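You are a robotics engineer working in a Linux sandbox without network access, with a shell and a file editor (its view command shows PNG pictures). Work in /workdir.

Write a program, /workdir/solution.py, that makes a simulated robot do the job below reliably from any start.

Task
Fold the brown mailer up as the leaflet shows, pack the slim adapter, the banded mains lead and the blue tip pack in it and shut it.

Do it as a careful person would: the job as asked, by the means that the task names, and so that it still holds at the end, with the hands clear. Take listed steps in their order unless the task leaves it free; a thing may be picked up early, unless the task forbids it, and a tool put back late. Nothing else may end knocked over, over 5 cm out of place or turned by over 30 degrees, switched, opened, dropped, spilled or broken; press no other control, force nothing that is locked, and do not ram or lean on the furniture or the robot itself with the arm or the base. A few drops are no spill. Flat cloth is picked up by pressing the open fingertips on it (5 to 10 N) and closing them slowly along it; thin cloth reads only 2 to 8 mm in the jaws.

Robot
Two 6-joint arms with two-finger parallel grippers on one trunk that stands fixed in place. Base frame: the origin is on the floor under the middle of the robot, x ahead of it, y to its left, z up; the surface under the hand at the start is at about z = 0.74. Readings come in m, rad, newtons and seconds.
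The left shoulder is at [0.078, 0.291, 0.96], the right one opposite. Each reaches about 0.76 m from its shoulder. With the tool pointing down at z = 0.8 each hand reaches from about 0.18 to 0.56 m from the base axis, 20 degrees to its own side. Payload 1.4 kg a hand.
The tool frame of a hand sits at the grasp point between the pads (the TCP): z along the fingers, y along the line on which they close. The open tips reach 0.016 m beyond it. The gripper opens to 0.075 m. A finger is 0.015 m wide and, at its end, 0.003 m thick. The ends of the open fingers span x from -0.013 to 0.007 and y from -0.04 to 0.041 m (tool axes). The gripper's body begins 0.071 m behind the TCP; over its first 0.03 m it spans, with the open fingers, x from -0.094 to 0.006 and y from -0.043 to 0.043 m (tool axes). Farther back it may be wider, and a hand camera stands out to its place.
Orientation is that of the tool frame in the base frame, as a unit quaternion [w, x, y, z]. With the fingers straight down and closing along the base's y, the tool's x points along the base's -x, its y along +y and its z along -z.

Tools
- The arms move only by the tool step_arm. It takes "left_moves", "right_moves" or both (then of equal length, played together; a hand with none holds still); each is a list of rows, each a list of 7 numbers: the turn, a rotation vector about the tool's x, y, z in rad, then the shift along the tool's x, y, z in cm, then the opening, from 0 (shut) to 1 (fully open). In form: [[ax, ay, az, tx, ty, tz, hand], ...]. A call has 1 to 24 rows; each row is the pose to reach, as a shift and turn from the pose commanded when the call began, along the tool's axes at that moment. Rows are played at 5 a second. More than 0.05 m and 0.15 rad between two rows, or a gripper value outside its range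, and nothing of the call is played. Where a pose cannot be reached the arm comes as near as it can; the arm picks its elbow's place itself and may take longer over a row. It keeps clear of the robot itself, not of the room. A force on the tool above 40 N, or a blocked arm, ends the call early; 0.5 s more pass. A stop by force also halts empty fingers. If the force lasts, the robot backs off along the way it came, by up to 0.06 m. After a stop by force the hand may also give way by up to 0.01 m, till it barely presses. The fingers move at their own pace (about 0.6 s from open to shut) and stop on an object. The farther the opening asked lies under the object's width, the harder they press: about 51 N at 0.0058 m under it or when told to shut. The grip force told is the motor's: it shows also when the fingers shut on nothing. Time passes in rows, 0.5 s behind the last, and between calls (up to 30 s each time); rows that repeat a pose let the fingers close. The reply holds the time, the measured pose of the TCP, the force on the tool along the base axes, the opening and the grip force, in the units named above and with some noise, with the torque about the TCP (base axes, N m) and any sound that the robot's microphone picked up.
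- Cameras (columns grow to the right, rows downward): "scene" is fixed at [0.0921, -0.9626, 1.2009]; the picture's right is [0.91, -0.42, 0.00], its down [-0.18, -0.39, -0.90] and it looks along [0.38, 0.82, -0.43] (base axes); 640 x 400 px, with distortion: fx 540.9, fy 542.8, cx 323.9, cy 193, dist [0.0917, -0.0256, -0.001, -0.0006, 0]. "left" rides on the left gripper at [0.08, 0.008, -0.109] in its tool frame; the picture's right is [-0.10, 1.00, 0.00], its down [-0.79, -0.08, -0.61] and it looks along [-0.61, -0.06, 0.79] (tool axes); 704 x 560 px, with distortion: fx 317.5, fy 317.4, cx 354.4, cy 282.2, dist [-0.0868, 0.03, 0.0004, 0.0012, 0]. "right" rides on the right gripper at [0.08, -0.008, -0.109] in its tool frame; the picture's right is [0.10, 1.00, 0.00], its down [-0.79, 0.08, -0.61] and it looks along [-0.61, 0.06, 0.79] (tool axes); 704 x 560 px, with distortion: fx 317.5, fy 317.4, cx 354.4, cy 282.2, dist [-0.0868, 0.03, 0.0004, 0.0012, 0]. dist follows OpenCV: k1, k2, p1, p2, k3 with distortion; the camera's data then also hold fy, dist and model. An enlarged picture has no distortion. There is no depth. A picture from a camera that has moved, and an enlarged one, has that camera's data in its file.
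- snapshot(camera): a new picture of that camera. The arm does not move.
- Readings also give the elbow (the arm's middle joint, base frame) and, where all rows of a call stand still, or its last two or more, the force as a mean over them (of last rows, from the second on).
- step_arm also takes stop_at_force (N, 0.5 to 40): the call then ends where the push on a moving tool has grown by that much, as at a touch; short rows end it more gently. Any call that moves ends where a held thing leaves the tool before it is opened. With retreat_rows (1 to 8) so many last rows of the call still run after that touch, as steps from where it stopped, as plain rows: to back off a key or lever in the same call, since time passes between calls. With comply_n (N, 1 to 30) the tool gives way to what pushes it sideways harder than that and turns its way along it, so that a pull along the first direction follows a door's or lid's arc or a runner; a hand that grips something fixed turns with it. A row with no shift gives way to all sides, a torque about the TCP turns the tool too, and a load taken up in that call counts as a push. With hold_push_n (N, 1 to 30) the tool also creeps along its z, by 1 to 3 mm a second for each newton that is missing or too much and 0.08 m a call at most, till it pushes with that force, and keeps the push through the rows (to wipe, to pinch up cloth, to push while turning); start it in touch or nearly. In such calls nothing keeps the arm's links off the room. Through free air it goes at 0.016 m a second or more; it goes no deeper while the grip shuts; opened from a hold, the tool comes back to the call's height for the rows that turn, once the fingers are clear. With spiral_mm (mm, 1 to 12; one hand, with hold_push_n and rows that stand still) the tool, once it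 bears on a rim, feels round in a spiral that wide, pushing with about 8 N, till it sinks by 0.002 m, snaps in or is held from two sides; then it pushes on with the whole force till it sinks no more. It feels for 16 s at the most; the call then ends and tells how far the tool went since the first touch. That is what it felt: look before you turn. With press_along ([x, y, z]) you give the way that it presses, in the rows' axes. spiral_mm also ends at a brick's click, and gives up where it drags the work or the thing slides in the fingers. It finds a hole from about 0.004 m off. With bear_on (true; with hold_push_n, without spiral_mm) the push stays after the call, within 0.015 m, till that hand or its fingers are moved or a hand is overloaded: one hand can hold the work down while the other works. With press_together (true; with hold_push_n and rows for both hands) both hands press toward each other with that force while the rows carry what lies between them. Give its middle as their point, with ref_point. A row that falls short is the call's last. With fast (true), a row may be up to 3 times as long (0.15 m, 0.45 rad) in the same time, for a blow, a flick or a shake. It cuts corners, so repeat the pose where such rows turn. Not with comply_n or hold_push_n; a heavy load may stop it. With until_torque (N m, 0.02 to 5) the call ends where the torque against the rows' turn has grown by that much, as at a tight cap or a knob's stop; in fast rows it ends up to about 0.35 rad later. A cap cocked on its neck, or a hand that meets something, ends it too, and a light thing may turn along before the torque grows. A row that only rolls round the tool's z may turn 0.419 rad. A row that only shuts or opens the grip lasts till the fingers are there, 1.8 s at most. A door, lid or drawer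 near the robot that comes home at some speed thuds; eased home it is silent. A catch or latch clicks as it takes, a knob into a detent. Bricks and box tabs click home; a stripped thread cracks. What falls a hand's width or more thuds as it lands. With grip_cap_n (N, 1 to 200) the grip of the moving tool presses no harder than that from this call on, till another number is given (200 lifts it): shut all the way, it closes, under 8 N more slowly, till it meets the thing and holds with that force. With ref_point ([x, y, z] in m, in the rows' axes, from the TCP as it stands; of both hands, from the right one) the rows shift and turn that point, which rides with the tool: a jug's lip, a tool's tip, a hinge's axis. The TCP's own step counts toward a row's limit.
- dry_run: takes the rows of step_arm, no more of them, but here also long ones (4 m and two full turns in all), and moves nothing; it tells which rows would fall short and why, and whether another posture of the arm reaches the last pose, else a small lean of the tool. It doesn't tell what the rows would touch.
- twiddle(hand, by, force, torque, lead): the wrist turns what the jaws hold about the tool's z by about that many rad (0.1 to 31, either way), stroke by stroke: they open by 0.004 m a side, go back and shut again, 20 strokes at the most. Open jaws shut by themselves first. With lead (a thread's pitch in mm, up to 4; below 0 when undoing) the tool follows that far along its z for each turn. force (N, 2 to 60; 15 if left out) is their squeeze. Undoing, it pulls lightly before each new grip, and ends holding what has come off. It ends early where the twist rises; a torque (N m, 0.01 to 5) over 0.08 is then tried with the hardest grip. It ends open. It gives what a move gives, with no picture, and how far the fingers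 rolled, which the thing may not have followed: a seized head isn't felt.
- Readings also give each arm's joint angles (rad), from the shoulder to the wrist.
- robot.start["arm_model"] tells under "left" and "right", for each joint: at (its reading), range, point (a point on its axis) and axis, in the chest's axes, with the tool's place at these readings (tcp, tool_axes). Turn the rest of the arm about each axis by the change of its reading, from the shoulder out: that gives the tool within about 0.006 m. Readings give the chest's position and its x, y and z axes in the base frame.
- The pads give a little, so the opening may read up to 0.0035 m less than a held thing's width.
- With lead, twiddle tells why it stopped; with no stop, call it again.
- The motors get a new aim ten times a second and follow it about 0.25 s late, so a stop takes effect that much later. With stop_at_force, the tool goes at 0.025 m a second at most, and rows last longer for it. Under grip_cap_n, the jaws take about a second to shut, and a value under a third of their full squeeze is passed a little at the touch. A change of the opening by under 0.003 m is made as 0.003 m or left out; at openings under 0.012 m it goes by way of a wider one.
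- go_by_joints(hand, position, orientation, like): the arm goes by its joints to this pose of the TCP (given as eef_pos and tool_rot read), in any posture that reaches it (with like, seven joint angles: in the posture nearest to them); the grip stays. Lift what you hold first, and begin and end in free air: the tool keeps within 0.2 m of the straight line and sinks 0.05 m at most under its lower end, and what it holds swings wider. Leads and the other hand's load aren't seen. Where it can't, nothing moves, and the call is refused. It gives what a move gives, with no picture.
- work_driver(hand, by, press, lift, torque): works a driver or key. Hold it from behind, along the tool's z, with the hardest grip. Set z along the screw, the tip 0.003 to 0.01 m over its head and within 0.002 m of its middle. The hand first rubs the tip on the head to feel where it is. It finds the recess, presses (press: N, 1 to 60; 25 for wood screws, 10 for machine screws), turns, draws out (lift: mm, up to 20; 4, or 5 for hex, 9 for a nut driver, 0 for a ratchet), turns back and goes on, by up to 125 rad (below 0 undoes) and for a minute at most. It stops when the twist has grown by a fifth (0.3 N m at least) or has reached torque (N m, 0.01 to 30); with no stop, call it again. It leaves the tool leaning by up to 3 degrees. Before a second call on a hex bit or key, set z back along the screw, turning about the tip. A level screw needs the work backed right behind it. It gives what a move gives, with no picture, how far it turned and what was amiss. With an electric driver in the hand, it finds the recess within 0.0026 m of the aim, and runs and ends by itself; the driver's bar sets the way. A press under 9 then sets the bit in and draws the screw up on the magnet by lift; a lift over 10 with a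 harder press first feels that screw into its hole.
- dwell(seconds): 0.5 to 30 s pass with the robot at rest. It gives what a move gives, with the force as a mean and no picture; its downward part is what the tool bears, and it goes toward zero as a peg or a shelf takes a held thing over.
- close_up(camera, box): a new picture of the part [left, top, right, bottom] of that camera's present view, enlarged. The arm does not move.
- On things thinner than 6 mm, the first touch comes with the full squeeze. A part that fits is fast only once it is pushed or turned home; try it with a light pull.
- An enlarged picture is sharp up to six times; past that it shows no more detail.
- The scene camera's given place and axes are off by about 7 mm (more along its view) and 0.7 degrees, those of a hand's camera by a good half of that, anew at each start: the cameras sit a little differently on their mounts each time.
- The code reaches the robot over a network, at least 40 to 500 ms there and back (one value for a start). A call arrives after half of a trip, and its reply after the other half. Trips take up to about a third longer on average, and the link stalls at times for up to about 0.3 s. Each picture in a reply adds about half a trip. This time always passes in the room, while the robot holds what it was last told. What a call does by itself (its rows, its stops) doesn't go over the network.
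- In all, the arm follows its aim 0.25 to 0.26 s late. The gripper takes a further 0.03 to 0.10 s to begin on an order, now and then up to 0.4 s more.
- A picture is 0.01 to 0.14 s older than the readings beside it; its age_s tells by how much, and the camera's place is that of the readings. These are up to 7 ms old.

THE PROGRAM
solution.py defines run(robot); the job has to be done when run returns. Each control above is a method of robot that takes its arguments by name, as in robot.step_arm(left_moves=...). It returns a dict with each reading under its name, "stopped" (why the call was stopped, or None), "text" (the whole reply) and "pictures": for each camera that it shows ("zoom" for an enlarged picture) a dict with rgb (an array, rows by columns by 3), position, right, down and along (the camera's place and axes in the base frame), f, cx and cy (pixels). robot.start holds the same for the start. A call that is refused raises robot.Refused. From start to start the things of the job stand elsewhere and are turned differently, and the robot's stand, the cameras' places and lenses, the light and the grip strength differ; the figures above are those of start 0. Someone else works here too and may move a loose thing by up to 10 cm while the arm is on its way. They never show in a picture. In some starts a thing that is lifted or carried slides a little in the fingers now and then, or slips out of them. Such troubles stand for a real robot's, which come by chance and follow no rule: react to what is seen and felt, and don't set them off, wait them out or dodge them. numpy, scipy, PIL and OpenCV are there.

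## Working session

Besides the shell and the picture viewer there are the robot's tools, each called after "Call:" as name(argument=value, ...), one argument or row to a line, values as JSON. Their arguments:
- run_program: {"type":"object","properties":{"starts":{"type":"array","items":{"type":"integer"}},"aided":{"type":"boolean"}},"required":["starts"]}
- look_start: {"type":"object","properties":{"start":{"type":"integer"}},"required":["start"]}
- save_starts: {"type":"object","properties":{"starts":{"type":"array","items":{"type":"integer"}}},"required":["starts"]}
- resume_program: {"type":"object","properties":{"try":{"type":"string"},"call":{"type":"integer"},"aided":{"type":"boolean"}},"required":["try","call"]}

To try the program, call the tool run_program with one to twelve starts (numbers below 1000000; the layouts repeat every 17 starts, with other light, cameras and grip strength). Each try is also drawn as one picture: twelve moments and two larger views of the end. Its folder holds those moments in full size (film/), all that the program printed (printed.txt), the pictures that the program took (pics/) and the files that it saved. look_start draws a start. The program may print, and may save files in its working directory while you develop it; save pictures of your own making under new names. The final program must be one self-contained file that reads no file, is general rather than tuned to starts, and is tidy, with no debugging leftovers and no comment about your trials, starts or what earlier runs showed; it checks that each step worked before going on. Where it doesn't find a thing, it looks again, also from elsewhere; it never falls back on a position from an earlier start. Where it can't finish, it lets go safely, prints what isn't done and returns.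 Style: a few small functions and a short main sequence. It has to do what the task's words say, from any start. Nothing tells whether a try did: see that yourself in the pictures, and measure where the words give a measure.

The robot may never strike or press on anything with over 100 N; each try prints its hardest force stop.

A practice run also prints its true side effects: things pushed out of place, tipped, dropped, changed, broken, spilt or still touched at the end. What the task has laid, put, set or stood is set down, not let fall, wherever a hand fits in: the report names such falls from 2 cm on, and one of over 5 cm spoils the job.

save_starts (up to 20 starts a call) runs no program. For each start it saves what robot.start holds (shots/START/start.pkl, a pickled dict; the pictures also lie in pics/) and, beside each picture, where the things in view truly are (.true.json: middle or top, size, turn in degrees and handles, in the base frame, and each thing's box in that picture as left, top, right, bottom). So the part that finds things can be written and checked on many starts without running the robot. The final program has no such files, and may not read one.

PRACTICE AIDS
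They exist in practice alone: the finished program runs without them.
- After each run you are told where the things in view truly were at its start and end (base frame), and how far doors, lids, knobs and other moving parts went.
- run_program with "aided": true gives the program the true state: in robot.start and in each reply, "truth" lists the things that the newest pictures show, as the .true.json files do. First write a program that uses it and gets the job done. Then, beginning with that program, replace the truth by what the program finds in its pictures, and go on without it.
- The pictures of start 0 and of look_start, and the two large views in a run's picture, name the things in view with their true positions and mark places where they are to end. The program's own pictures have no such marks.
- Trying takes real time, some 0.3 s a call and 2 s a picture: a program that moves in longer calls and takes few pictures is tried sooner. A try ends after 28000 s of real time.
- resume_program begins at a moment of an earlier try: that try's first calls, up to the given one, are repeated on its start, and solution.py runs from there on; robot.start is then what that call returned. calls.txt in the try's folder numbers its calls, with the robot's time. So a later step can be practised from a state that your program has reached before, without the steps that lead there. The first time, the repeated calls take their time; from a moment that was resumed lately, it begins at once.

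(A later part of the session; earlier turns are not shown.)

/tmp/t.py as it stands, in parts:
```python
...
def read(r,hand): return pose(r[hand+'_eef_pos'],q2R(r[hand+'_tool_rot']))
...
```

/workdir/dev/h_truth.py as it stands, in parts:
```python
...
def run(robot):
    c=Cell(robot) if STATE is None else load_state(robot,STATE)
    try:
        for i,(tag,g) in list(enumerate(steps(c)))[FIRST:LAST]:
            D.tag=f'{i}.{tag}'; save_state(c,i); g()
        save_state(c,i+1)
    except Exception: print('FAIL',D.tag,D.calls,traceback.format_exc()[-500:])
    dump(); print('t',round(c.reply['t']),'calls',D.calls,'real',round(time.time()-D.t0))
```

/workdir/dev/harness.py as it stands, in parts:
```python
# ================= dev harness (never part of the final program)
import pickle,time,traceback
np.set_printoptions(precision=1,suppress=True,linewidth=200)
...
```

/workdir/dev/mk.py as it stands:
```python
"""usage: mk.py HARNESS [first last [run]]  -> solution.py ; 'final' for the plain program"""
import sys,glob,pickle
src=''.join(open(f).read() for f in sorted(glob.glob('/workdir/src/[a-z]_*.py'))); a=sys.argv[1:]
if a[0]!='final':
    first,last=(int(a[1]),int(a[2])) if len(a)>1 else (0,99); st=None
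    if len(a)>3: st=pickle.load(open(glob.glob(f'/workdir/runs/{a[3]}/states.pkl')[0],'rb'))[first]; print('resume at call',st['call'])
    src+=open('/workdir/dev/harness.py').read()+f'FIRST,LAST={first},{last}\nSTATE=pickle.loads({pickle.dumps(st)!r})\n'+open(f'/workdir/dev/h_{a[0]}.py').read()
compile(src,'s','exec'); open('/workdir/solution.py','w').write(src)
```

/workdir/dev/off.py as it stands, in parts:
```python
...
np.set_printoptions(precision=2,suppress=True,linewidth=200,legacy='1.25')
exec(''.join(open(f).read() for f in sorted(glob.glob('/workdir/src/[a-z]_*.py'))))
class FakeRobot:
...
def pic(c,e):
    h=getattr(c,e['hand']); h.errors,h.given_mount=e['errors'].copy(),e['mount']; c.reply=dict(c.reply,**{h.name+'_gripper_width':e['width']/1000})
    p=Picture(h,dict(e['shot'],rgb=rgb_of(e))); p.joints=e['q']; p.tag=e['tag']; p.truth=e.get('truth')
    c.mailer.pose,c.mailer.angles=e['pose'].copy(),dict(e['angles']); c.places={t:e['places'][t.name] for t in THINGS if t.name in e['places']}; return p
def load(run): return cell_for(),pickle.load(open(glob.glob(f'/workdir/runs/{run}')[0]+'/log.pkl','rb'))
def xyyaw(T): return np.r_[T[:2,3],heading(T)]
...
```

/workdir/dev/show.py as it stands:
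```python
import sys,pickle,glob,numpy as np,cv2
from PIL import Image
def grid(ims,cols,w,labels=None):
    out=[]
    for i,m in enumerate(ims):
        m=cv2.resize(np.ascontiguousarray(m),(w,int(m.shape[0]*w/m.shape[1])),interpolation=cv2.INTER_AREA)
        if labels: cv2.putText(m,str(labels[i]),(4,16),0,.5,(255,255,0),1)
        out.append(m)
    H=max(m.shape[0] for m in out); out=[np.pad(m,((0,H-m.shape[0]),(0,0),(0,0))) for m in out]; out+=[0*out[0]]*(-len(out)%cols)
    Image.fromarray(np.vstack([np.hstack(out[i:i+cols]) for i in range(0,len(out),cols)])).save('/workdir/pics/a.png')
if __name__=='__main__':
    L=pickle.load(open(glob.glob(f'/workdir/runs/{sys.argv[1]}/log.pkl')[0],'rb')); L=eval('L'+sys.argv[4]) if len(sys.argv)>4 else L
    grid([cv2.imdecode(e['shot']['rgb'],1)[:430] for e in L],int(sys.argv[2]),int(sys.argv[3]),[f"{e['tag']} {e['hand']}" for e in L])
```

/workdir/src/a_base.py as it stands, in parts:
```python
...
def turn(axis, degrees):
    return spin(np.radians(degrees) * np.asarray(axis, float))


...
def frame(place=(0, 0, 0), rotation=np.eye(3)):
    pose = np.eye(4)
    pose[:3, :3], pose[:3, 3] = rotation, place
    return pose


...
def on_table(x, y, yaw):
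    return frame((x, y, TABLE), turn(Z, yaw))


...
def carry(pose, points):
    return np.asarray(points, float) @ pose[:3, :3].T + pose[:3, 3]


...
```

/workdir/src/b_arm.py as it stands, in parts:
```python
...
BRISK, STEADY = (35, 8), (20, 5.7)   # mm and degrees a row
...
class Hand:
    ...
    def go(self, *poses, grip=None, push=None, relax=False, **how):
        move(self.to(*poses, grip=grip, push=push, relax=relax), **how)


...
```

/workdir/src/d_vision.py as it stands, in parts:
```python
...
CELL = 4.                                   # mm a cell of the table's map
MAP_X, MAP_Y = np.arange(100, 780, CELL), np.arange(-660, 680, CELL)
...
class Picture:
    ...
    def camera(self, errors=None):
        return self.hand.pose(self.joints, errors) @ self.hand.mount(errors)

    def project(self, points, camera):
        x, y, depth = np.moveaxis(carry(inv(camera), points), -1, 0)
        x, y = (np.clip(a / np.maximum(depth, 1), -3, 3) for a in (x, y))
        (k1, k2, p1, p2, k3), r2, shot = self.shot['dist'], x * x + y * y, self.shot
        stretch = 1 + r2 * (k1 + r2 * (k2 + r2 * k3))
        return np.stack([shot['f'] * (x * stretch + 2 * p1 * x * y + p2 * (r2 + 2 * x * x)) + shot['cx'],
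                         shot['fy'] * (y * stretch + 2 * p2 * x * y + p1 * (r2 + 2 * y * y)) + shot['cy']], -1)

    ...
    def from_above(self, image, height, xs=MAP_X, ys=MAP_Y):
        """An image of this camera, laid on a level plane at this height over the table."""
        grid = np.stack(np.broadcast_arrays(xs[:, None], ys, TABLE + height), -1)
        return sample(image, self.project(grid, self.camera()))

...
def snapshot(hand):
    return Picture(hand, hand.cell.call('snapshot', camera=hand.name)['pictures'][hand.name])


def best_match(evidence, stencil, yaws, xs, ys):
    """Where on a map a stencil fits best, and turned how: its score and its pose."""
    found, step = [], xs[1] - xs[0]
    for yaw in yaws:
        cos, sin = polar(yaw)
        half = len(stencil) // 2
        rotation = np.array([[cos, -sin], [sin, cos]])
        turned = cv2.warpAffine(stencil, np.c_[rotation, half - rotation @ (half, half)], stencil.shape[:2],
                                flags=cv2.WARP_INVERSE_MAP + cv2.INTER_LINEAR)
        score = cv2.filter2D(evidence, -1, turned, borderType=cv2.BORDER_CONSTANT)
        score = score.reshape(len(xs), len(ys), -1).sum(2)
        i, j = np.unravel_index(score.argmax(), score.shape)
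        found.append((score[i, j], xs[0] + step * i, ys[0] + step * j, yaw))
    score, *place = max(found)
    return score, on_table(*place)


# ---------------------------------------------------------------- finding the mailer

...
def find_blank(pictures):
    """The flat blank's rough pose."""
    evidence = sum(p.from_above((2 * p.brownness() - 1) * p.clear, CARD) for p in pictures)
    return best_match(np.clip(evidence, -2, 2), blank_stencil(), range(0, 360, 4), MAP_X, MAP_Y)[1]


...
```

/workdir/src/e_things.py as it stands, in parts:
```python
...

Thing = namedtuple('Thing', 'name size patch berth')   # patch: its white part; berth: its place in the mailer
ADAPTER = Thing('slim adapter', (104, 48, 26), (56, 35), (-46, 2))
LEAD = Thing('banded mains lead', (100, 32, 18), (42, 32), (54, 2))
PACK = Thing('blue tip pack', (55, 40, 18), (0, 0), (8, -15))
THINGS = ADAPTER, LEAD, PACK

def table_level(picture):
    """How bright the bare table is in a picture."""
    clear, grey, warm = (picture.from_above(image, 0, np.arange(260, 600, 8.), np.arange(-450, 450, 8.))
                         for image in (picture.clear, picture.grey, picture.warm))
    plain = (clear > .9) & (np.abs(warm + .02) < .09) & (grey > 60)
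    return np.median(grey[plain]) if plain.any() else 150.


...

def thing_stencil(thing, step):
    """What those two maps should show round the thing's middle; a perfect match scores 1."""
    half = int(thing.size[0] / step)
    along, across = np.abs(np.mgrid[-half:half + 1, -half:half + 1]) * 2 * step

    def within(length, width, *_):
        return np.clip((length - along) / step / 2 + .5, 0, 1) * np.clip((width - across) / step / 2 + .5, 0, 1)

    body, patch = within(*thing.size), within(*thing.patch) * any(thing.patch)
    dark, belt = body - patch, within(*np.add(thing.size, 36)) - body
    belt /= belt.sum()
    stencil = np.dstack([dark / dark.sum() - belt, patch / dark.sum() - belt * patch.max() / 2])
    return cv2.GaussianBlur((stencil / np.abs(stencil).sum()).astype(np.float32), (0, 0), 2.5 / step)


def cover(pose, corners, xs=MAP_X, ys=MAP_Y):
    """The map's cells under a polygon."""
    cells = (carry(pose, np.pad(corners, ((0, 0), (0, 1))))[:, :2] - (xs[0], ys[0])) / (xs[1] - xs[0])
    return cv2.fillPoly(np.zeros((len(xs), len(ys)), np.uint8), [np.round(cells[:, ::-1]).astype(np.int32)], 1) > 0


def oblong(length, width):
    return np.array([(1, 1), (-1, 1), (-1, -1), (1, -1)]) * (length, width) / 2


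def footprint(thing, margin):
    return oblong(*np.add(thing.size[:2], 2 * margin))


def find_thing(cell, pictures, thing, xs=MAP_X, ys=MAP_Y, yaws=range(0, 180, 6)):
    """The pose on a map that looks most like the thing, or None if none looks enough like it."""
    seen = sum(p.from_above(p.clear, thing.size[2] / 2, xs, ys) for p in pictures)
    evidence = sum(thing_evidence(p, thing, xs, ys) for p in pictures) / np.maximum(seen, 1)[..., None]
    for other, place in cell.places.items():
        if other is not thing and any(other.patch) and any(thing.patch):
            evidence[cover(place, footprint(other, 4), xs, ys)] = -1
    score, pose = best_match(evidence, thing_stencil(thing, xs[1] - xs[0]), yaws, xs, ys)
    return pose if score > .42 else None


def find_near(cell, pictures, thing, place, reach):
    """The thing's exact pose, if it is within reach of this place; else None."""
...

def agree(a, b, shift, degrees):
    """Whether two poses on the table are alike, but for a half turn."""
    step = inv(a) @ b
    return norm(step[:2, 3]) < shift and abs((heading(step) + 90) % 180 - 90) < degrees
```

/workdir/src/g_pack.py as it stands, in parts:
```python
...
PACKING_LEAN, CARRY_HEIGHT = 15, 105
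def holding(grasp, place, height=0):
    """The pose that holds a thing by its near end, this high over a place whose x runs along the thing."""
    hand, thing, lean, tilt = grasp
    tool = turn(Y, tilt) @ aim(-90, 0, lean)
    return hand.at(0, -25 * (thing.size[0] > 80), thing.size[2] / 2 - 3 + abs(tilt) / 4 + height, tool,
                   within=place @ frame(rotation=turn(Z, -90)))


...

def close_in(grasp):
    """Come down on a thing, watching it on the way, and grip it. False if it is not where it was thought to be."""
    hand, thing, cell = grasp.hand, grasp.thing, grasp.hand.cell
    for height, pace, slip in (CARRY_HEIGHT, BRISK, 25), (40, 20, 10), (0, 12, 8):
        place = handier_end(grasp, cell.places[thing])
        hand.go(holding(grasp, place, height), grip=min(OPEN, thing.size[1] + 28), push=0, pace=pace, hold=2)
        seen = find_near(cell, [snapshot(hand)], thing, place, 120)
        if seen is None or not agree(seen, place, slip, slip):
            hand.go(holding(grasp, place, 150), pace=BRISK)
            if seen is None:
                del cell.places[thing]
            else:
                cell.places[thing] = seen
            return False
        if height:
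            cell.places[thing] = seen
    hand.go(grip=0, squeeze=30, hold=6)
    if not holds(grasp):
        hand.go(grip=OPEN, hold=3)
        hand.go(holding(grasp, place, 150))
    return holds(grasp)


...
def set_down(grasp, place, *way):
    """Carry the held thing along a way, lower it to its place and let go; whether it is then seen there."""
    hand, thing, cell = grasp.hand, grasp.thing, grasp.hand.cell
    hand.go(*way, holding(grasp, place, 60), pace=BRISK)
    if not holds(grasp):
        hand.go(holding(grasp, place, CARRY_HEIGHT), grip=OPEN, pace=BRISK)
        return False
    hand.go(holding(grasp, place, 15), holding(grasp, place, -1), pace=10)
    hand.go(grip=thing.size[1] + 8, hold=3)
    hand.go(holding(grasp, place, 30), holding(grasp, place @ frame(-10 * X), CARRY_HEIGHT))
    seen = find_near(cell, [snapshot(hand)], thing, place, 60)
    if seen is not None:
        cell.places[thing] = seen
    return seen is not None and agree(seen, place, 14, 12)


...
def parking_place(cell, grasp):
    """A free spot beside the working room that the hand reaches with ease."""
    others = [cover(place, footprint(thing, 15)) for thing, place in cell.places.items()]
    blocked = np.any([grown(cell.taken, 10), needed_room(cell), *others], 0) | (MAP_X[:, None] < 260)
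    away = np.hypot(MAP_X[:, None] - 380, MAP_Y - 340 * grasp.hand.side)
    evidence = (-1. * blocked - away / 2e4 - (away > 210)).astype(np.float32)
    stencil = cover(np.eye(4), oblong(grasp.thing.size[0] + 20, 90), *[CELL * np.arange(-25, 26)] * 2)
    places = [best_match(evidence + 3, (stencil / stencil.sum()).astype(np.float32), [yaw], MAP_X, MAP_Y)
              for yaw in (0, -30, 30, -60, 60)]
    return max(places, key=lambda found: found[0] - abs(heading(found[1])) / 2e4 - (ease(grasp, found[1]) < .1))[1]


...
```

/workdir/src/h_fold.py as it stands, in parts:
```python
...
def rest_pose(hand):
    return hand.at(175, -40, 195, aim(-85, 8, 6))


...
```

View /workdir/pics/a.png

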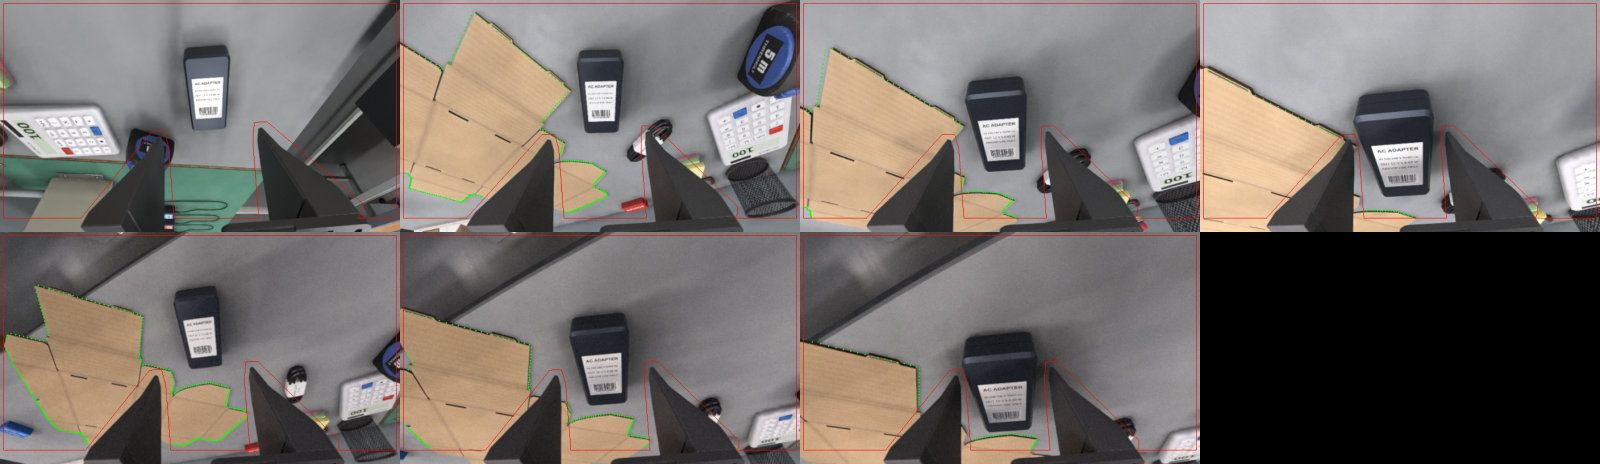

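```bash
cd /workdir; python3 - <<'E'
s=open('src/e_things.py').read()
i=s.index('def table_level(picture):'); j=s.index('def thing_stencil(')
s=s[:i]+'''def against_table(picture):
    """A picture's brightness and warmth as compared with those of the bare table."""
    clear, grey, warm = (picture.from_above(image, 0, np.arange(260, 600, 8.), np.arange(-500, 560, 8.))
                         for image in (picture.clear, picture.grey, picture.warm))
    plain = (clear > .9) & (np.abs(warm + .02) < .09) & (grey > 80)
    if not plain.any():
        return picture.grey / 150, picture.warm
    return picture.grey / np.median(grey[plain]), picture.warm - np.median(warm[plain])


def bare_table(pictures):
    """The map's cells that most pictures show as bare table."""
    votes = 0
    for p in pictures:
        light, warm = against_table(p)
        plain = (np.abs(warm) < .07) & (np.abs(p.green) < .05) & (light > .55) & (light < 1.27)
        votes += p.from_above((2 * plain - 1) * p.clear, 0)
    return votes > 0


def thing_evidence(picture, thing):
    """Two images, between -1 and 1: of the thing's own colour and of white."""
    light, warm = against_table(picture)
    if any(thing.patch):
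        body = np.minimum((.52 - light - 2.5 * np.clip(warm, -.15, 0)) / .08, (.22 - np.abs(warm + .1)) / .03)
    else:
        body = (-warm - .22) / .08
    white = np.minimum((light - 1.15) / .08, (.1 - warm) / .03)
    return [(np.clip(image, -1, 1) * picture.clear).astype(np.float32) for image in (body, white)]


'''+s[j:]
s=s.replace('"""What those two maps should show round','"""What those two images, seen from above, should show round')
i=s.index('def find_thing(')
j=s.index('def agree(')
s=s[:i]+'''def guess_thing(cell, pictures, thing):
    """The pose on the map that looks most like the thing."""
    evidence, seen = 0, 0
    for p in pictures:
        body, white = thing_evidence(p, thing)
        evidence += np.dstack([p.from_above(body, thing.size[2] / 2), p.from_above(white, thing.size[2])])
        seen += p.from_above(p.clear, thing.size[2] / 2)
    evidence /= np.maximum(seen, 1)[..., None]
    for other, place in cell.places.items():
        if other is not thing and any(other.patch) and any(thing.patch):
            evidence[cover(place, footprint(other, 4))] = -1
    return best_match(evidence, thing_stencil(thing, CELL), range(0, 180, 6))[1]


def fit_thing(pictures, thing, guess):
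    """The pose near the guess at which the thing's shape fits the pictures; None if they don't show it there."""
    cameras, (bodies, whites) = [p.camera() for p in pictures], zip(*(thing_evidence(p, thing) for p in pictures))
    solids, clears = np.maximum(bodies, whites), [p.clear for p in pictures]

    def under(images, pose, corners, heights=(0, thing.size[2])):
        block = carry(pose, [(x, y, z) for x, y in corners for z in heights])
        return sum(sum_within(image, [p.project(block, camera)]) for p, camera, image in zip(pictures, cameras, images))

    def moved(x):
        return guess @ frame((*x[:2], 0), turn(Z, x[2]))

    shape, belt, patch = footprint(thing, 0), footprint(thing, 12), oblong(*thing.patch)
    pose = moved(climb(lambda x: under(solids, moved(x), shape), np.zeros(3), np.array([8, 8, 8]), 4))
    inside, around = ((under(solids, pose, part), under(clears, pose, part)) for part in (shape, belt))
    contrast = inside[0] / (inside[1] + 100) - (around[0] - inside[0]) / (around[1] - inside[1] + 100)
    marked = not any(thing.patch) or under(whites, pose, patch, thing.size[2:]) > 0
    return pose if contrast > 1.1 and marked else None


def find_thing(cell, pictures, thing):
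    return fit_thing(pictures, thing, guess_thing(cell, pictures, thing))


'''+s[j:]
open('src/e_things.py','w').write(s)
s=open('src/d_vision.py').read()
i=s.index('def best_match('); j=s.index('# ---------------------------------------------------------------- finding the mailer')
s=s[:i]+'''def best_match(evidence, stencil, yaws):
    """Where on the map a stencil fits best, and turned how: its score and its pose."""
    found, half = [], len(stencil) // 2
    for yaw in yaws:
        rotation = turn(Z, yaw)[:2, :2]
        turned = cv2.warpAffine(stencil, np.c_[rotation, half - rotation @ (half, half)], stencil.shape[:2],
                                flags=cv2.WARP_INVERSE_MAP + cv2.INTER_LINEAR)
        score = np.atleast_3d(cv2.filter2D(evidence, -1, turned, borderType=cv2.BORDER_CONSTANT)).sum(2)
        i, j = np.unravel_index(score.argmax(), score.shape)
        found.append((score[i, j], MAP_X[i], MAP_Y[j], yaw))
    score, *place = max(found)
    return score, on_table(*place)


def sum_within(image, shapes):
    """The sum of an image within the convex hulls of these sets of pixels."""
    mask = np.zeros(image.shape, np.uint8)
    for pixels in shapes:
        cv2.fillConvexPoly(mask, cv2.convexHull(np.round(8 * pixels).astype(np.int32)), 1, shift=3)
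    return cv2.mean(image, mask)[0] * cv2.countNonZero(mask)


def climb(score, x, steps, halvings):
    """Go uphill from x, one coordinate at a time, with ever smaller steps."""
    best = score(x)
    for _ in range(halvings + 1):
        before = -np.inf
        while best > before:
            before = best
            for step in np.r_[np.diag(steps), -np.diag(steps)]:
                if (found := score(x + step)) > best:
                    x, best = x + step, found
        steps = steps / 2
    return x


'''+s[j:]
s=s.replace("range(0, 360, 4), MAP_X, MAP_Y)[1]","range(0, 360, 4))[1]")
open('src/d_vision.py','w').write(s)
s=open('src/g_pack.py').read()
s=s.replace("[yaw], MAP_X, MAP_Y)","[yaw])")
s=s.replace('''        seen = find_near(cell, [snapshot(hand)], thing, place, 120)
''','''        seen = fit_thing([snapshot(hand)], thing, place)
''').replace('''            hand.go(holding(grasp, place, 150), pace=BRISK)
            if seen is None:
                del cell.places[thing]
            else:
                cell.places[thing] = seen
            return False
''','''            hand.go(holding(grasp, place, CARRY_HEIGHT), pace=BRISK)
            note(cell, thing, find_thing(cell, [snapshot(hand)], thing))
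            return False
''').replace("hand.go(holding(grasp, place, 150))","hand.go(holding(grasp, place, CARRY_HEIGHT))")
s=s.replace('''    seen = find_near(cell, [snapshot(hand)], thing, place, 60)
    if seen is not None:
        cell.places[thing] = seen
''','''    seen = fit_thing([snapshot(hand)], thing, place)
    note(cell, thing, seen)
''')
s=s.replace('''def close_in(grasp):''','''def note(cell, thing, place):
    """Remember where a thing was seen, or forget its place if it was not."""
    cell.places.pop(thing, None)
    if place is not None:
        cell.places[thing] = place


def close_in(grasp):''')
open('src/g_pack.py','w').write(s)
E
python3 --version; cd dev; cat > t18.py <<'E'
exec(open('off.py').read().replace("sorted(glob.glob('/workdir/src/[a-z]_*.py'))))","sorted(glob.glob('/workdir/src/[a-z]_*.py'))).replace('    return pose if contrast','    print(\"   c\",round(contrast,2),marked,end=\"\")\\n    return pose if contrast'))"))
ims=[]
for run,idx in (('078_start10',[8]),('078_start8',[8,9,10]),('078_start5',[8,9,10]),('078_start9',[8,9,10])):
    c,L=load(run); P=[pic(c,dict(e,errors=L[8+(e['hand']=='right')*0]['errors'])) for e in L[:8] if e['hand']=='left']
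    for th in LEAD,ADAPTER:
        t=time.time(); Q=find_thing(c,P,th); c.places[th]=Q; print(run,th.name,xyyaw(Q),round(time.time()-t,2))
    for i in idx:
        p=pic(c,L[i]); Q=fit_thing([p],ADAPTER,Q); print(run,i,xyyaw(Q),end=''); R=find_thing(c,[p],ADAPTER); print(None if R is None else xyyaw(R))
        b,w=thing_evidence(p,ADAPTER); im=(np.dstack([b,w,b])*127+127).astype(np.uint8)
        cv2.polylines(im,[cv2.convexHull(p.project(carry(Q,[(x,y,z) for x,y in footprint(ADAPTER,0) for z in(0,26)]),p.camera()).astype(np.int32))],True,(255,255,0),2); ims.append(im[:400])
grid(ims,5,320)
E
python3 t18.py
```

```text
Python 3.13.15
   c 1.43 True078_start10 banded mains lead [520.92 239.42 125.  ] 0.43
   c 1.71 True078_start10 slim adapter [334.25 466.61 100.5 ] 0.4
   c 1.37 True078_start10 8 [334.6  470.23 100.5 ]   c 1.37 True[334.5  470.24 100.5 ]
   c 1.24 True078_start8 banded mains lead [560.95 479.43 122.  ] 0.42
   c 1.65 True078_start8 slim adapter [439.29 455.83 152.  ] 0.38
   c 1.61 True078_start8 8 [444.25 457.72 151.5 ]   c 1.61 True[444.54 458.   151.5 ]
   c 1.61 True078_start8 9 [446.45 456.53 151.  ]   c 1.62 True[446.25 457.05 151.5 ]
   c 1.41 FalseTraceback (most recent call last):
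  File "/workdir/dev/t18.py", line 8, in <module>
    p=pic(c,L[i]); Q=fit_thing([p],ADAPTER,Q); print(run,i,xyyaw(Q),end=''); R=find_thing(c,[p],ADAPTER); print(None if R is None else xyyaw(R))
                                                           ~~~~~^^^
  File "<string>", line 16, in xyyaw
TypeError: 'NoneType' object is not subscriptable
```

```bash
cd /workdir; python3 - <<'E'
s=open('src/e_things.py').read()
s=s.replace("(light - 1.15) / .08","(light - 1.1) / .1")
i=s.index('def fit_thing('); j=s.index('def find_thing(')
s=s[:i]+'''def fit_thing(pictures, thing, guess):
    """The pose near the guess at which the thing's shape fits the pictures; None if they don't show it there."""
    cameras, clears = [p.camera() for p in pictures], [p.clear for p in pictures]
    bodies = [thing_evidence(p, thing)[0] for p in pictures]
    shape, belt, top = footprint(thing, 0), footprint(thing, 12), thing.size[2]
    patch = oblong(*thing.patch), (0, top) if thing.patch[1] == thing.size[1] else (top,)

    def under(images, pose, corners, heights=(0, top)):
        block = carry(pose, [(x, y, z) for x, y in corners for z in heights])
        return sum(sum_within(image, [p.project(block, camera)]) for p, camera, image in zip(pictures, cameras, images))

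    def moved(x):
        return guess @ frame((*x[:2], 0), turn(Z, x[2]))

    def likeness(x):
        return under(bodies, moved(x), shape) - 1.5 * under(bodies, moved(x), *patch)

    pose = moved(climb(likeness, np.zeros(3), np.array([8, 8, 8]), 4))
    white, inside, around = (np.array([under(images, pose, *part) for images in (bodies, clears)])
                             for part in (patch, [shape], [belt]))
    white, inside, around = (dark / (seen + 50) for dark, seen in (white, inside - white, around - inside))
    return pose if inside > .3 and inside - around > 1.1 and (white < -.3 or not any(thing.patch)) else None


'''+s[j:]
open('src/e_things.py','w').write(s)
E
cd dev; sed -i "1s/.*/exec(open('off.py').read().replace(\"*.py'))))\",\"*.py'))).replace('    return pose if inside','    print(np.r_[inside,around,white],end=\\\\\"\\\\\")\\\\\\\\n    return pose if inside'))\"))/" t18.py; python3 t18.py
```

```text
[ 0.28 -0.98 -0.71]Traceback (most recent call last):
  File "/workdir/dev/t18.py", line 6, in <module>
    t=time.time(); Q=find_thing(c,P,th); c.places[th]=Q; print(run,th.name,xyyaw(Q),round(time.time()-t,2))
                                                                           ~~~~~^^^
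  File "<string>", line 16, in xyyaw
TypeError: 'NoneType' object is not subscriptable
```

```bash
cd /workdir; python3 - <<'E'
s=open('src/e_things.py').read()
s=s.replace("""Thing = namedtuple('Thing', 'name size patch berth')   # patch: its white part; berth: its place in the mailer
ADAPTER = Thing('slim adapter', (104, 48, 26), (56, 35), (-46, 2))
LEAD = Thing('banded mains lead', (100, 32, 18), (42, 32), (54, 2))
PACK = Thing('blue tip pack', (55, 40, 18), (0, 0), (8, -15))""","""Thing = namedtuple('Thing', 'name size bevel patch berth')   # patch: its white part; berth: its place in the mailer
ADAPTER = Thing('slim adapter', (104, 48, 26), 3, (56, 35), (-46, 2))
LEAD = Thing('banded mains lead', (100, 32, 18), 13, (42, 32), (54, 2))
PACK = Thing('blue tip pack', (55, 40, 18), 0, (0, 0), (8, -15))""")
s=s.replace("""    shape, belt, top = footprint(thing, 0), footprint(thing, 12), thing.size[2]
""","""    shape = np.vstack([oblong(*thing.size[:2] - thing.bevel * cut) for cut in 2 * np.eye(2)])
    belt, top = footprint(thing, 12), thing.size[2]
""").replace("inside > .3 and inside - around > 1.1","inside > .2 and inside - around > 1")
open('src/e_things.py','w').write(s)
E
cd dev; python3 t18.py
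```

```text
[ 0.52 -0.98 -0.7 ]078_start10 banded mains lead [520. 236. 120.] 0.38
[ 0.76 -0.99 -0.97]078_start10 slim adapter [333.55 467.48 101.  ] 0.43
[ 0.19 -0.99 -0.98]Traceback (most recent call last):
  File "/workdir/dev/t18.py", line 8, in <module>
    p=pic(c,L[i]); Q=fit_thing([p],ADAPTER,Q); print(run,i,xyyaw(Q),end=''); R=find_thing(c,[p],ADAPTER); print(None if R is None else xyyaw(R))
                                                           ~~~~~^^^
  File "<string>", line 16, in xyyaw
TypeError: 'NoneType' object is not subscriptable
```

```bash
cd /workdir/dev; cat > t19.py <<'E'
exec(open('off.py').read())
c,L=load('078_start10'); p=pic(c,L[8]); l,w=against_table(p); print(p.shot['rgb'][[60,100,150,180,215],[360]*5],p.shot['rgb'][150,250]); 
for v in(90,105,130,170,215): print(v,l[v,335],w[v,335],p.green[v,335])
b,wh=thing_evidence(p,ADAPTER); grid([p.shot['rgb'][40:280,240:480],np.dstack([(b*127+127).astype(np.uint8)]*3)[40:280,240:480]],2,400)
E
python3 t19.py
```

```text
[[128 129 130]
 [ 46  50  58]
 [249 248 247]
 [255 255 253]
 [106 111 124]] [149 151 152]
90 0.29873043 -0.056268435 -0.0034673214
105 0.62321633 -0.07781453 -0.014509022
130 0.7028429 -0.07726749 -0.01726371
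170 0.7008897 -0.069179036 -0.014030397
215 0.6462014 -0.00702192 -0.00427258
```

View /workdir/pics/a.png

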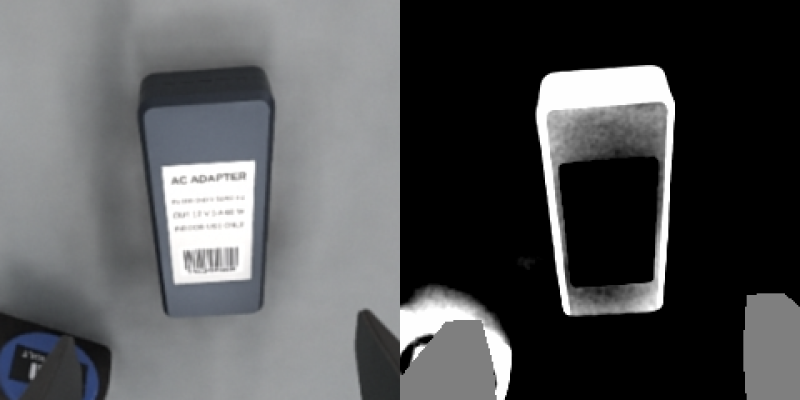

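```bash
cd /workdir; sed -i 's/(.52 - light - 2.5 \* np.clip(warm, -.15, 0)) \/ .08/(.54 - light - 7 * np.clip(warm + .025, -.06, 0)) \/ .08/' src/e_things.py; cd dev; python3 t18.py
```

```text
[ 0.53 -0.98 -0.7 ]078_start10 banded mains lead [520. 236. 120.] 0.4
[ 0.75 -0.98 -0.97]078_start10 slim adapter [333.55 467.48 101.  ] 0.46
[ 0.73 -0.99 -0.99]078_start10 8 [334.65 469.73 100.  ][ 0.73 -0.99 -0.99][334.46 469.63 100.  ]
[ 0.47 -0.99 -0.91]078_start8 banded mains lead [555.87 478.23 120.  ] 0.44
[ 0.78 -0.9  -0.96]078_start8 slim adapter [441.52 455.7  150.  ] 0.47
[ 0.87 -0.83 -0.98]078_start8 8 [443.88 457.8  151.5 ][ 0.87 -0.83 -0.97][443.85 457.82 151.  ]
[ 0.85 -0.88 -0.97]078_start8 9 [445.4  456.41 151.  ][ 0.85 -0.89 -0.98][445.32 456.43 151.  ]
[ 0.85 -0.87 -0.95]078_start8 10 [445.45 457.52 150.  ][ 0.64 -0.57 -0.63][433.06 447.95  97.  ]
[ 0.55 -0.97 -0.7 ]078_start5 banded mains lead [508.99 379.9  174.  ] 0.41
[ 0.63 -0.91 -0.99]078_start5 slim adapter [329.62 268.77 164.  ] 0.42
[ 0.85 -0.65 -0.96]078_start5 8 [329.56 270.35 162.5 ][ 0.85 -0.65 -0.97][329.34 270.16 162.5 ]
[ 0.87 -0.73 -0.97]078_start5 9 [328.15 269.22 162.  ][ 0.87 -0.73 -0.96][328.08 269.52 162.5 ]
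[ 0.9  -0.71 -0.95]078_start5 10 [328.   268.75 162.5 ][ 0.91 -0.7  -0.97][328.35 268.53 -17.5 ]
[ 0.5  -0.98 -0.66]078_start9 banded mains lead [651.51  91.9   12.  ] 0.4
[ 0.74 -0.97 -0.99]078_start9 slim adapter [374.68 348.51 115.  ] 0.4
[ 0.87 -0.74 -0.95]078_start9 8 [374.5  350.08 114.  ][ 0.87 -0.74 -0.95][374.53 350.08 114.  ]
[ 0.89 -0.67 -0.95]078_start9 9 [375.16 349.82 114.  ][ 0.88 -0.68 -0.95][375.53 350.05 115.  ]
[ 0.9  -0.67 -0.92]078_start9 10 [374.96 350.28 114.  ][ 0.65 -0.57 -0.18]None
```

```bash
cd /workdir; sed -i 's/return hand.at(175, -40, 195, aim(-85, 8, 6))/return hand.at(180, -45, 200, aim(-85, 8, 6), within=hand.cell.station)/' src/h_fold.py; sed -i 's/traceback.format_exc()\[-500:\])/[f"{f.name}:{f.lineno}" for f in traceback.extract_tb(sys.exc_info()[2])][2:],repr(sys.exc_info()[1]))/' dev/h_truth.py; sed -i 's/^import pickle,time,traceback/import pickle,time,traceback,sys/' dev/harness.py; python3 dev/mk.py truth
```

```text
(no output)
```

Call:
run_program(
  starts=[10,9,5],
  aided=true,
)

```text
start 10: the program ran to its end; ended at 102 s after 84 calls; force stops 0; side effects: none; picture: runs/079_start10/film.png
truly, at the start (base frame, m): brown mailer middle [0.269, 0.052, 0.741], turned -103.0 degrees; slim adapter middle [0.318, 0.469, 0.753], turned 101.0 degrees; brown mailer inside top [0.273, 0.051, 0.743], turned -103.0 degrees; banded mains lead middle [0.508, 0.243, 0.749], turned 123.0 degrees; blue tip pack middle [0.32, -0.291, 0.749], turned 89.0 degrees; brown mailer left inner wall middle [0.317, 0.258, 0.741], turned to 0.0 degrees (shut 90.0, open 0.0); brown mailer right outer wall middle [0.238, -0.082, 0.741], turned to 0.0 degrees (shut 90.0, open 0.0); brown mailer left wall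 top middle [0.309, 0.222, 0.741], turned to 0.0 degrees (shut 90.0, open 0.0); brown mailer right back ear middle [0.334, -0.095, 0.741], turned to 0.0 degrees (shut 90.0, open 0.0); brown mailer right wall top middle [0.23, -0.119, 0.741], turned to 0.0 degrees (shut 90.0, open 0.0); brown mailer left outer wall middle [0.3, 0.186, 0.741], turned to 0.0 degrees (shut 90.0, open 0.0); brown mailer back wall middle [0.365, 0.03, 0.741], turned to -0.0 degrees (shut 90.0, open 0.0); brown mailer right inner wall middle [0.221, -0.154, 0.741], turned to 0.0 degrees (shut 90.0, open 0.0); brown mailer right front ear middle [0.146, -0.052, 0.741], turned to -0.0 degrees (shut 90.0, open 0.0); brown mailer left front ear middle [0.204, 0.199, 0.741], turned to -0.0 degrees (shut 90.0, open 0.0); brown mailer front wall middle [0.174, 0.074, 0.741], turned to 0.0 degrees (shut 90.0, open 0.0)
truly, at the end (base frame, m): brown mailer middle [0.269, 0.052, 0.741], turned -103.0 degrees; slim adapter middle [0.511, 0.382, 0.753], turned -61.0 degrees; brown mailer inside top [0.273, 0.051, 0.743], turned -103.0 degrees; banded mains lead middle [0.435, 0.31, 0.749], turned 121.0 degrees; blue tip pack middle [0.32, -0.291, 0.749], turned 89.0 degrees; brown mailer left inner wall middle [0.317, 0.258, 0.741], turned to 0.0 degrees (shut 90.0, open 0.0); brown mailer left wall top middle [0.309, 0.222, 0.741], turned to 0.0 degrees (shut 90.0, open 0.0); brown mailer right back ear middle [0.334, -0.095, 0.741], turned to 0.0 degrees (shut 90.0, open 0.0); sticky notes middle [0.59, 0.44, 0.765], turned -104.0 degrees; brown mailer left back ear middle [0.392, 0.155, 0.741], turned to 0.0 degrees (shut 90.0, open 0.0); sticky notes middle [0.59, 0.44, 0.755], turned -94.0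 degrees; brown mailer right outer wall middle [0.238, -0.082, 0.741], turned to 0.0 degrees (shut 90.0, open 0.0); sticky notes middle [0.59, 0.44, 0.745], turned -100.0 degrees; brown mailer right wall top middle [0.23, -0.119, 0.741], turned to 0.0 degrees (shut 90.0, open 0.0); brown mailer left outer wall middle [0.3, 0.186, 0.741], turned to 0.0 degrees (shut 90.0, open 0.0); brown mailer right inner wall middle [0.221, -0.154, 0.741], turned to 0.0 degrees (shut 90.0, open 0.0)
truly, parts that move: brown mailer left inner wall turns from 90 (shut) to 0 (open) degrees: 0 at the start, 0 to 0 on the way, 0 at the end; brown mailer right outer wall turns from 90 (shut) to 0 (open) degrees: 0 at the start, 0 to 0 on the way, 0 at the end; brown mailer left wall top turns from 90 (shut) to 0 (open) degrees: 0 at the start, 0 to 0 on the way, 0 at the end; brown mailer right back ear turns from 90 (shut) to 0 (open) degrees: 0 at the start, 0 to 0 on the way, 0 at the end; brown mailer right wall top turns from 90 (shut) to 0 (open) degrees: 0 at the start, 0 to 0 on the way, 0 at the end; brown mailer left outer wall turns from 90 (shut) to 0 (open) degrees: 0 at the start, 0 to 0 on the way, 0 at the end; brown mailer back wall turns from 90 (shut) to 0 (open) degrees: -0 at the start, -0 to -0 on the way, -0 at the end; brown mailer right inner wall turns from 90 (shut) to 0 (open) degrees: 0 at the start, 0 to 0 on the way, 0 at the end
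  cal 0.41 [8]
  slim a (15, 0) True aim [528. 380. -60.] true off [ 3.8 -2.3 -2.2] seen off [-1.5 -0.5 -2.5]
  close_in failed banded mains lead 36 60
  close_in failed banded mains lead 52 60
  close_in failed banded mains lead 60 60
  close_in failed banded mains lead 68 60
  close_in failed banded mains lead 76 60
  close_in failed banded mains lead 84 60
FAIL 1.square_blank: 84 ['square_blank:838', 'clear_room:971', 'park:963'] Trouble('the banded mains lead could not be moved aside')
t 102 calls 84 real 120

start 9: the program ran to its end; ended at 98 s after 74 calls; force stops 0; side effects: none; picture: runs/079_start9/film.png
truly, at the start (base frame, m): brown mailer middle [0.352, -0.076, 0.741], turned -104.0 degrees; slim adapter middle [0.37, 0.348, 0.753], turned -65.0 degrees; brown mailer inside top [0.356, -0.077, 0.743], turned -104.0 degrees; banded mains lead middle [0.645, 0.092, 0.749], turned 14.0 degrees; blue tip pack middle [0.432, -0.449, 0.749], turned -12.0 degrees; brown mailer right outer wall middle [0.319, -0.21, 0.741], turned to 0.0 degrees (shut 90.0, open 0.0); brown mailer right back ear middle [0.415, -0.225, 0.741], turned to 0.0 degrees (shut 90.0, open 0.0); brown mailer right wall top middle [0.31, -0.246, 0.741], turned to 0.0 degrees (shut 90.0, open 0.0); brown mailer back wall middle [0.447, -0.1, 0.741], turned to -0.0 degrees (shut 90.0, open 0.0); brown mailer right inner wall middle [0.301, -0.282, 0.741], turned to 0.0 degrees (shut 90.0, open 0.0); brown mailer right front ear middle [0.227, -0.178, 0.741], turned to -0.0 degrees (shut 90.0, open 0.0); brown mailer front wall middle [0.257, -0.053, 0.741], turned to 0.0 degrees (shut 90.0, open 0.0); brown mailer right lid wing middle [0.514, -0.237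, 0.741], turned to 0.0 degrees (shut 90.0, open 0.0); brown mailer left front ear middle [0.289, 0.072, 0.741], turned to -0.0 degrees (shut 90.0, open 0.0); brown mailer lid middle [0.541, -0.123, 0.741], turned to -0.0 degrees (shut 90.0, open 0.0); brown mailer left outer wall middle [0.385, 0.057, 0.741], turned to 0.0 degrees (shut 90.0, open 0.0)
truly, at the end (base frame, m): brown mailer middle [0.352, -0.076, 0.741], turned -104.0 degrees; slim adapter middle [0.373, 0.427, 0.753], turned 1.0 degrees; brown mailer inside top [0.356, -0.077, 0.743], turned -104.0 degrees; banded mains lead middle [0.645, 0.092, 0.749], turned 14.0 degrees; blue tip pack middle [0.432, -0.449, 0.749], turned -12.0 degrees; brown mailer left lid wing middle [0.57, -0.009, 0.741], turned to 0.0 degrees (shut 90.0, open 0.0); brown mailer left back ear middle [0.477, 0.025, 0.741], turned to 0.0 degrees (shut 90.0, open 0.0); brown mailer right outer wall middle [0.319, -0.21, 0.741], turned to 0.0 degrees (shut 90.0, open 0.0); red box of staples middle [0.8, 0.195, 0.749], turned -85.0 degrees; brown mailer left inner wall middle [0.403, 0.129, 0.741], turned to 0.0 degrees (shut 90.0, open 0.0); brown mailer lid middle [0.541, -0.123, 0.741], turned to -0.0 degrees (shut 90.0, open 0.0); brown mailer right wall top middle [0.31, -0.246, 0.741], turned to 0.0 degrees (shut 90.0, open 0.0); brown mailer left wall top middle [0.394, 0.093, 0.741], turned to 0.0 degrees (shut 90.0, open 0.0); brown mailer right front ear middle [0.227, -0.178, 0.741], turned to -0.0 degrees (shut 90.0, open 0.0); brown mailer right back ear middle [0.415, -0.225, 0.741], turned to 0.0 degrees (shut 90.0, open 0.0); brown mailer tuck flap middle [0.631, -0.145, 0.741], turned to -0.0 degrees (shut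 90.0, open 0.0)
truly, parts that move: brown mailer right outer wall turns from 90 (shut) to 0 (open) degrees: 0 at the start, 0 to 0 on the way, 0 at the end; brown mailer right back ear turns from 90 (shut) to 0 (open) degrees: 0 at the start, 0 to 0 on the way, 0 at the end; brown mailer right wall top turns from 90 (shut) to 0 (open) degrees: 0 at the start, 0 to 0 on the way, 0 at the end; brown mailer back wall turns from 90 (shut) to 0 (open) degrees: -0 at the start, -0 to -0 on the way, -0 at the end; brown mailer right inner wall turns from 90 (shut) to 0 (open) degrees: 0 at the start, 0 to 0 on the way, 0 at the end; brown mailer right front ear turns from 90 (shut) to 0 (open) degrees: -0 at the start, -0 to -0 on the way, -0 at the end; brown mailer front wall turns from 90 (shut) to 0 (open) degrees: 0 at the start, 0 to 0 on the way, 0 at the end; brown mailer right lid wing turns from 90 (shut) to 0 (open) degrees: 0 at the start, 0 to 0 on the way, 0 at the end
  cal 0.52 [8]
  slim a (15, 0) True aim [380. 432.   0.] true off [-2.  -5.8  0.9] seen off [ 1.  -1.5  0. ]
  close_in failed banded mains lead 34 60
  close_in failed banded mains lead 42 60
  close_in failed banded mains lead 50 60
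  close_in failed banded mains lead 58 60
  close_in failed banded mains lead 66 60
  close_in failed banded mains lead 74 60
FAIL 1.square_blank: 74 ['square_blank:838', 'clear_room:971', 'park:963'] Trouble('the banded mains lead could not be moved aside')
t 98 calls 74 real 110

start 5: the program ran to its end; ended at 242 s after 149 calls; force stops 0; side effects: none; picture: runs/079_start5/film.png
truly, at the start (base frame, m): brown mailer middle [0.426, -0.01, 0.741], turned -45.0 degrees; slim adapter middle [0.343, 0.263, 0.753], turned -17.0 degrees; brown mailer inside top [0.429, -0.007, 0.743], turned -45.0 degrees; banded mains lead middle [0.522, 0.371, 0.749], turned 173.0 degrees; blue tip pack middle [0.39, -0.286, 0.749], turned 1.0 degrees; brown mailer left back ear middle [0.404, 0.15, 0.741], turned to 0.0 degrees (shut 90.0, open 0.0); brown mailer left inner wall middle [0.277, 0.141, 0.741], turned to 0.0 degrees (shut 90.0, open 0.0); brown mailer left wall top middle [0.303, 0.115, 0.741], turned to 0.0 degrees (shut 90.0, open 0.0); brown mailer left outer wall middle [0.329, 0.088, 0.741], turned to 0.0 degrees (shut 90.0, open 0.0); brown mailer left lid wing middle [0.482, 0.211, 0.741], turned to 0.0 degrees (shut 90.0, open 0.0); brown mailer left front ear middle [0.266, 0.014, 0.741], turned to -0.0 degrees (shut 90.0, open 0.0); brown mailer front wall middle [0.356, -0.079, 0.741], turned to 0.0 degrees (shut 90.0, open 0.0); brown mailer back wall middle [0.496, 0.059, 0.741], turned to -0.0 degrees (shut 90.0, open 0.0); brown mailer lid middle [0.564, 0.127, 0.741], turned to -0.0 degrees (shut 90.0, open 0.0); brown mailer right front ear middle [0.447, -0.17, 0.741], turned to -0.0 degrees (shut 90.0, open 0.0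); brown mailer right outer wall middle [0.522, -0.108, 0.741], turned to 0.0 degrees (shut 90.0, open 0.0)
truly, at the end (base frame, m): brown mailer middle [0.395, -0.011, 0.741], turned -85.0 degrees; slim adapter middle [0.392, 0.427, 0.753], turned 1.0 degrees; brown mailer inside top [0.399, -0.01, 0.743], turned -85.0 degrees; banded mains lead middle [0.532, 0.403, 0.749], turned 122.0 degrees; blue tip pack middle [0.299, -0.342, 0.749], turned 0.0 degrees; brown mailer right outer wall middle [0.407, -0.148, 0.741], turned to -0.0 degrees (shut 90.0, open 0.0); brown mailer right wall top middle [0.41, -0.185, 0.742], turned to 0.3 degrees (shut 90.0, open 0.0); brown mailer left outer wall middle [0.383, 0.126, 0.742], turned to 0.0 degrees (shut 90.0, open 0.0); brown mailer left wall top middle [0.38, 0.163, 0.742], turned to -0.0 degrees (shut 90.0, open 0.0); brown mailer right inner wall middle [0.414, -0.222, 0.742], turned to 0.3 degrees (shut 90.0, open 0.0); brown mailer left inner wall middle [0.377, 0.2, 0.742], turned to -0.0 degrees (shut 90.0, open 0.0); brown mailer left back ear middle [0.48, 0.126, 0.742], turned to 0.0 degrees (shut 90.0, open 0.0); brown mailer right back ear middle [0.503, -0.131, 0.742], turned to 0.0 degrees (shut 90.0, open 0.0); brown mailer right front ear middle [0.31, -0.147, 0.742], turned to 0.0 degrees (shut 90.0, open 0.0); brown mailer left front ear middle [0.288, 0.109, 0.742], turned to 0.1 degrees (shut 90.0, open 0.0); brown mailer back wall middle [0.493, -0.002, 0.741], turned to -0.0 degrees (shut 90.0, open 0.0)
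truly, parts that move: brown mailer left back ear turns from 90 (shut) to 0 (open) degrees: 0 at the start, -0.1 to 0 on the way, 0 at the end; brown mailer left inner wall turns from 90 (shut) to 0 (open) degrees: 0 at the start, 0 to 0 on the way, -0 at the end; brown mailer left wall top turns from 90 (shut) to 0 (open) degrees: 0 at the start, 0 to 0 on the way, -0 at the end; brown mailer left outer wall turns from 90 (shut) to 0 (open) degrees: 0 at the start, 0 to 0 on the way, 0 at the end; brown mailer left lid wing turns from 90 (shut) to 0 (open) degrees: 0 at the start, 0 to 0.2 on the way, 0.2 at the end; brown mailer left front ear turns from 90 (shut) to 0 (open) degrees: -0 at the start, -0 to 0.1 on the way, 0.1 at the end; brown mailer front wall turns from 90 (shut) to 0 (open) degrees: 0 at the start, 0 to 0.1 on the way, 0.1 at the end; brown mailer back wall turns from 90 (shut) to 0 (open) degrees: -0 at the start, -0 to -0 on the way, -0 at the end
  cal 0.61 [8]
  slim a (15, 0) True aim [380. 432.   0.] true off [-4.7  0.3  1.9] seen off [-3.  2.  1.]
  banded (15, 0) True aim [516. 412. -60.] true off [   1.2   -1.1 -177.1] seen off [ 0.5  2.  -1. ]
  blue t (15, 0) True aim [ 296. -340.    0.] true off [-2.   2.   0.9] seen off [0.5 1.  0. ]
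  drag [-24.9 -18.8 -45.4] went [-18.9 -22.1 -38. ]
  cal 0.59 [8, 10]
  drag [-6.7 -2.1 -7.3] went [-1.2 -1.9 -1.2]
  cal 0.67 [8, 10, 10]
  drag [-5.1 -0.7 -6.2] went [ 0.  -0.  -0.3]
  cal 0.43 [8, 10, 10, 10]
  drag [-5.  -0.5 -6.1] went [0. 0. 0.]
  cal 0.61 [8, 10, 10, 10, 10]
FAIL 1.square_blank: 149 ['square_blank:844'] Trouble('the blank would not slide into place')
t 241 calls 149 real 267
```

```bash
cd /workdir/dev; cat > t18.py <<'E'
exec(open('off.py').read().replace("*.py'))))","*.py'))).replace('    return pose if inside','    print(np.r_[inside,around,white],xyyaw(inv(guess)@pose));OUT.append(pose)\\n    return pose if inside'))"))
ims=[];OUT=[]
for run,calls in (('079_start10',range(50,59)),('079_start9',range(28,33))):
    c,L=load(run)
    for e in L:
        if e['call'] not in calls: continue
        p=pic(c,e); print(run,e['call'],end=' ')
        if LEAD not in c.places: print(); continue
        fit_thing([p],LEAD,c.places[LEAD]); Q=OUT[-1]
        im=p.shot['rgb'].copy(); cv2.polylines(im,[cv2.convexHull(p.project(carry(Q,[(x,y,z) for x,y in footprint(LEAD,0) for z in(0,18)]),p.camera()).astype(np.int32))],True,(255,255,0),1); ims.append(im[60:420,170:530])
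grid(ims,7,220)
for m in pickle.load(open('../runs/079_start5/moves.pkl','rb')):
    if 78<=m[1]<=84 or 55<=m[1]<=62: print(m[1],*[(v['where'].round(0),np.round(v['force'])) for v in m[3].values()])
E
python3 t18.py
```

```text
079_start10 50 [ 0.77 -0.55 -0.22] [-1.5 -1.   2. ]
079_start10 52 [ 0.75 -0.87 -0.58] [ 1.5  0.  -2. ]
079_start10 54 [ 0.75 -0.86 -0.57] [1. 1. 0.]
079_start10 56 [ 0.76 -0.79 -0.42] [ 0.5 -0.5 -1.5]
079_start10 58 [ 0.79 -0.55 -0.2 ] [-2.   0.5  4. ]
079_start9 30 [ 0.57 -0.96 -0.46] [-0.  4. -2.]
079_start9 32 [ 0.5  -0.93 -0.28] [0.5 5.5 1. ]
56 (array([166.,  53., 225.]), array([ 1., -0., -1.])) (array([  43., -158.,  222.]), array([-5., -3., -2.]))
57 (array([132.,  94.,  13.]), array([1., 1., 1.])) (array([195., -37.,  11.]), array([-0., -1.,  2.]))
58 (array([130.,  94.,   6.]), array([0., 0., 6.])) (array([195., -33.,   5.]), array([1., 1., 4.]))
59 (array([130.,  93.,   5.]), array([-0.,  2., 13.])) (array([195., -33.,   4.]), array([ 4.,  1., 15.]))
60 (array([130.,  95.,   5.]), array([-3.,  2., 16.])) (array([193., -35.,   3.]), array([ 6.,  2., 14.]))
61 (array([ 54., 137.,   4.]), array([-8.,  3., 11.])) (array([  97., -173.,    5.]), array([ 7., -0.,  9.]))
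62 (array([ 54., 138.,   4.]), array([-8.,  5., 11.])) (array([  98., -173.,    5.]), array([ 7., -1.,  8.]))
78 (array([115., 105., 112.]), array([-5.,  1., -0.])) (array([  94., -113.,  110.]), array([-7., -1., -0.]))
81 (array([129.,  86.,  11.]), array([2., 0., 2.])) (array([140.,  31.,  16.]), array([-1., -0.,  1.]))
82 (array([127.,  93.,   4.]), array([-0.,  0.,  4.])) (array([139.,  39.,   5.]), array([ 0., -0.,  4.]))
83 (array([127.,  93.,   2.]), array([-0., -1., 11.])) (array([139.,  39.,   4.]), array([ 0., -1., 13.]))
84 (array([127.,  94.,   3.]), array([-3.,  2., 13.])) (array([138.,  37.,   4.]), array([ 5.,  1., 14.]))
```

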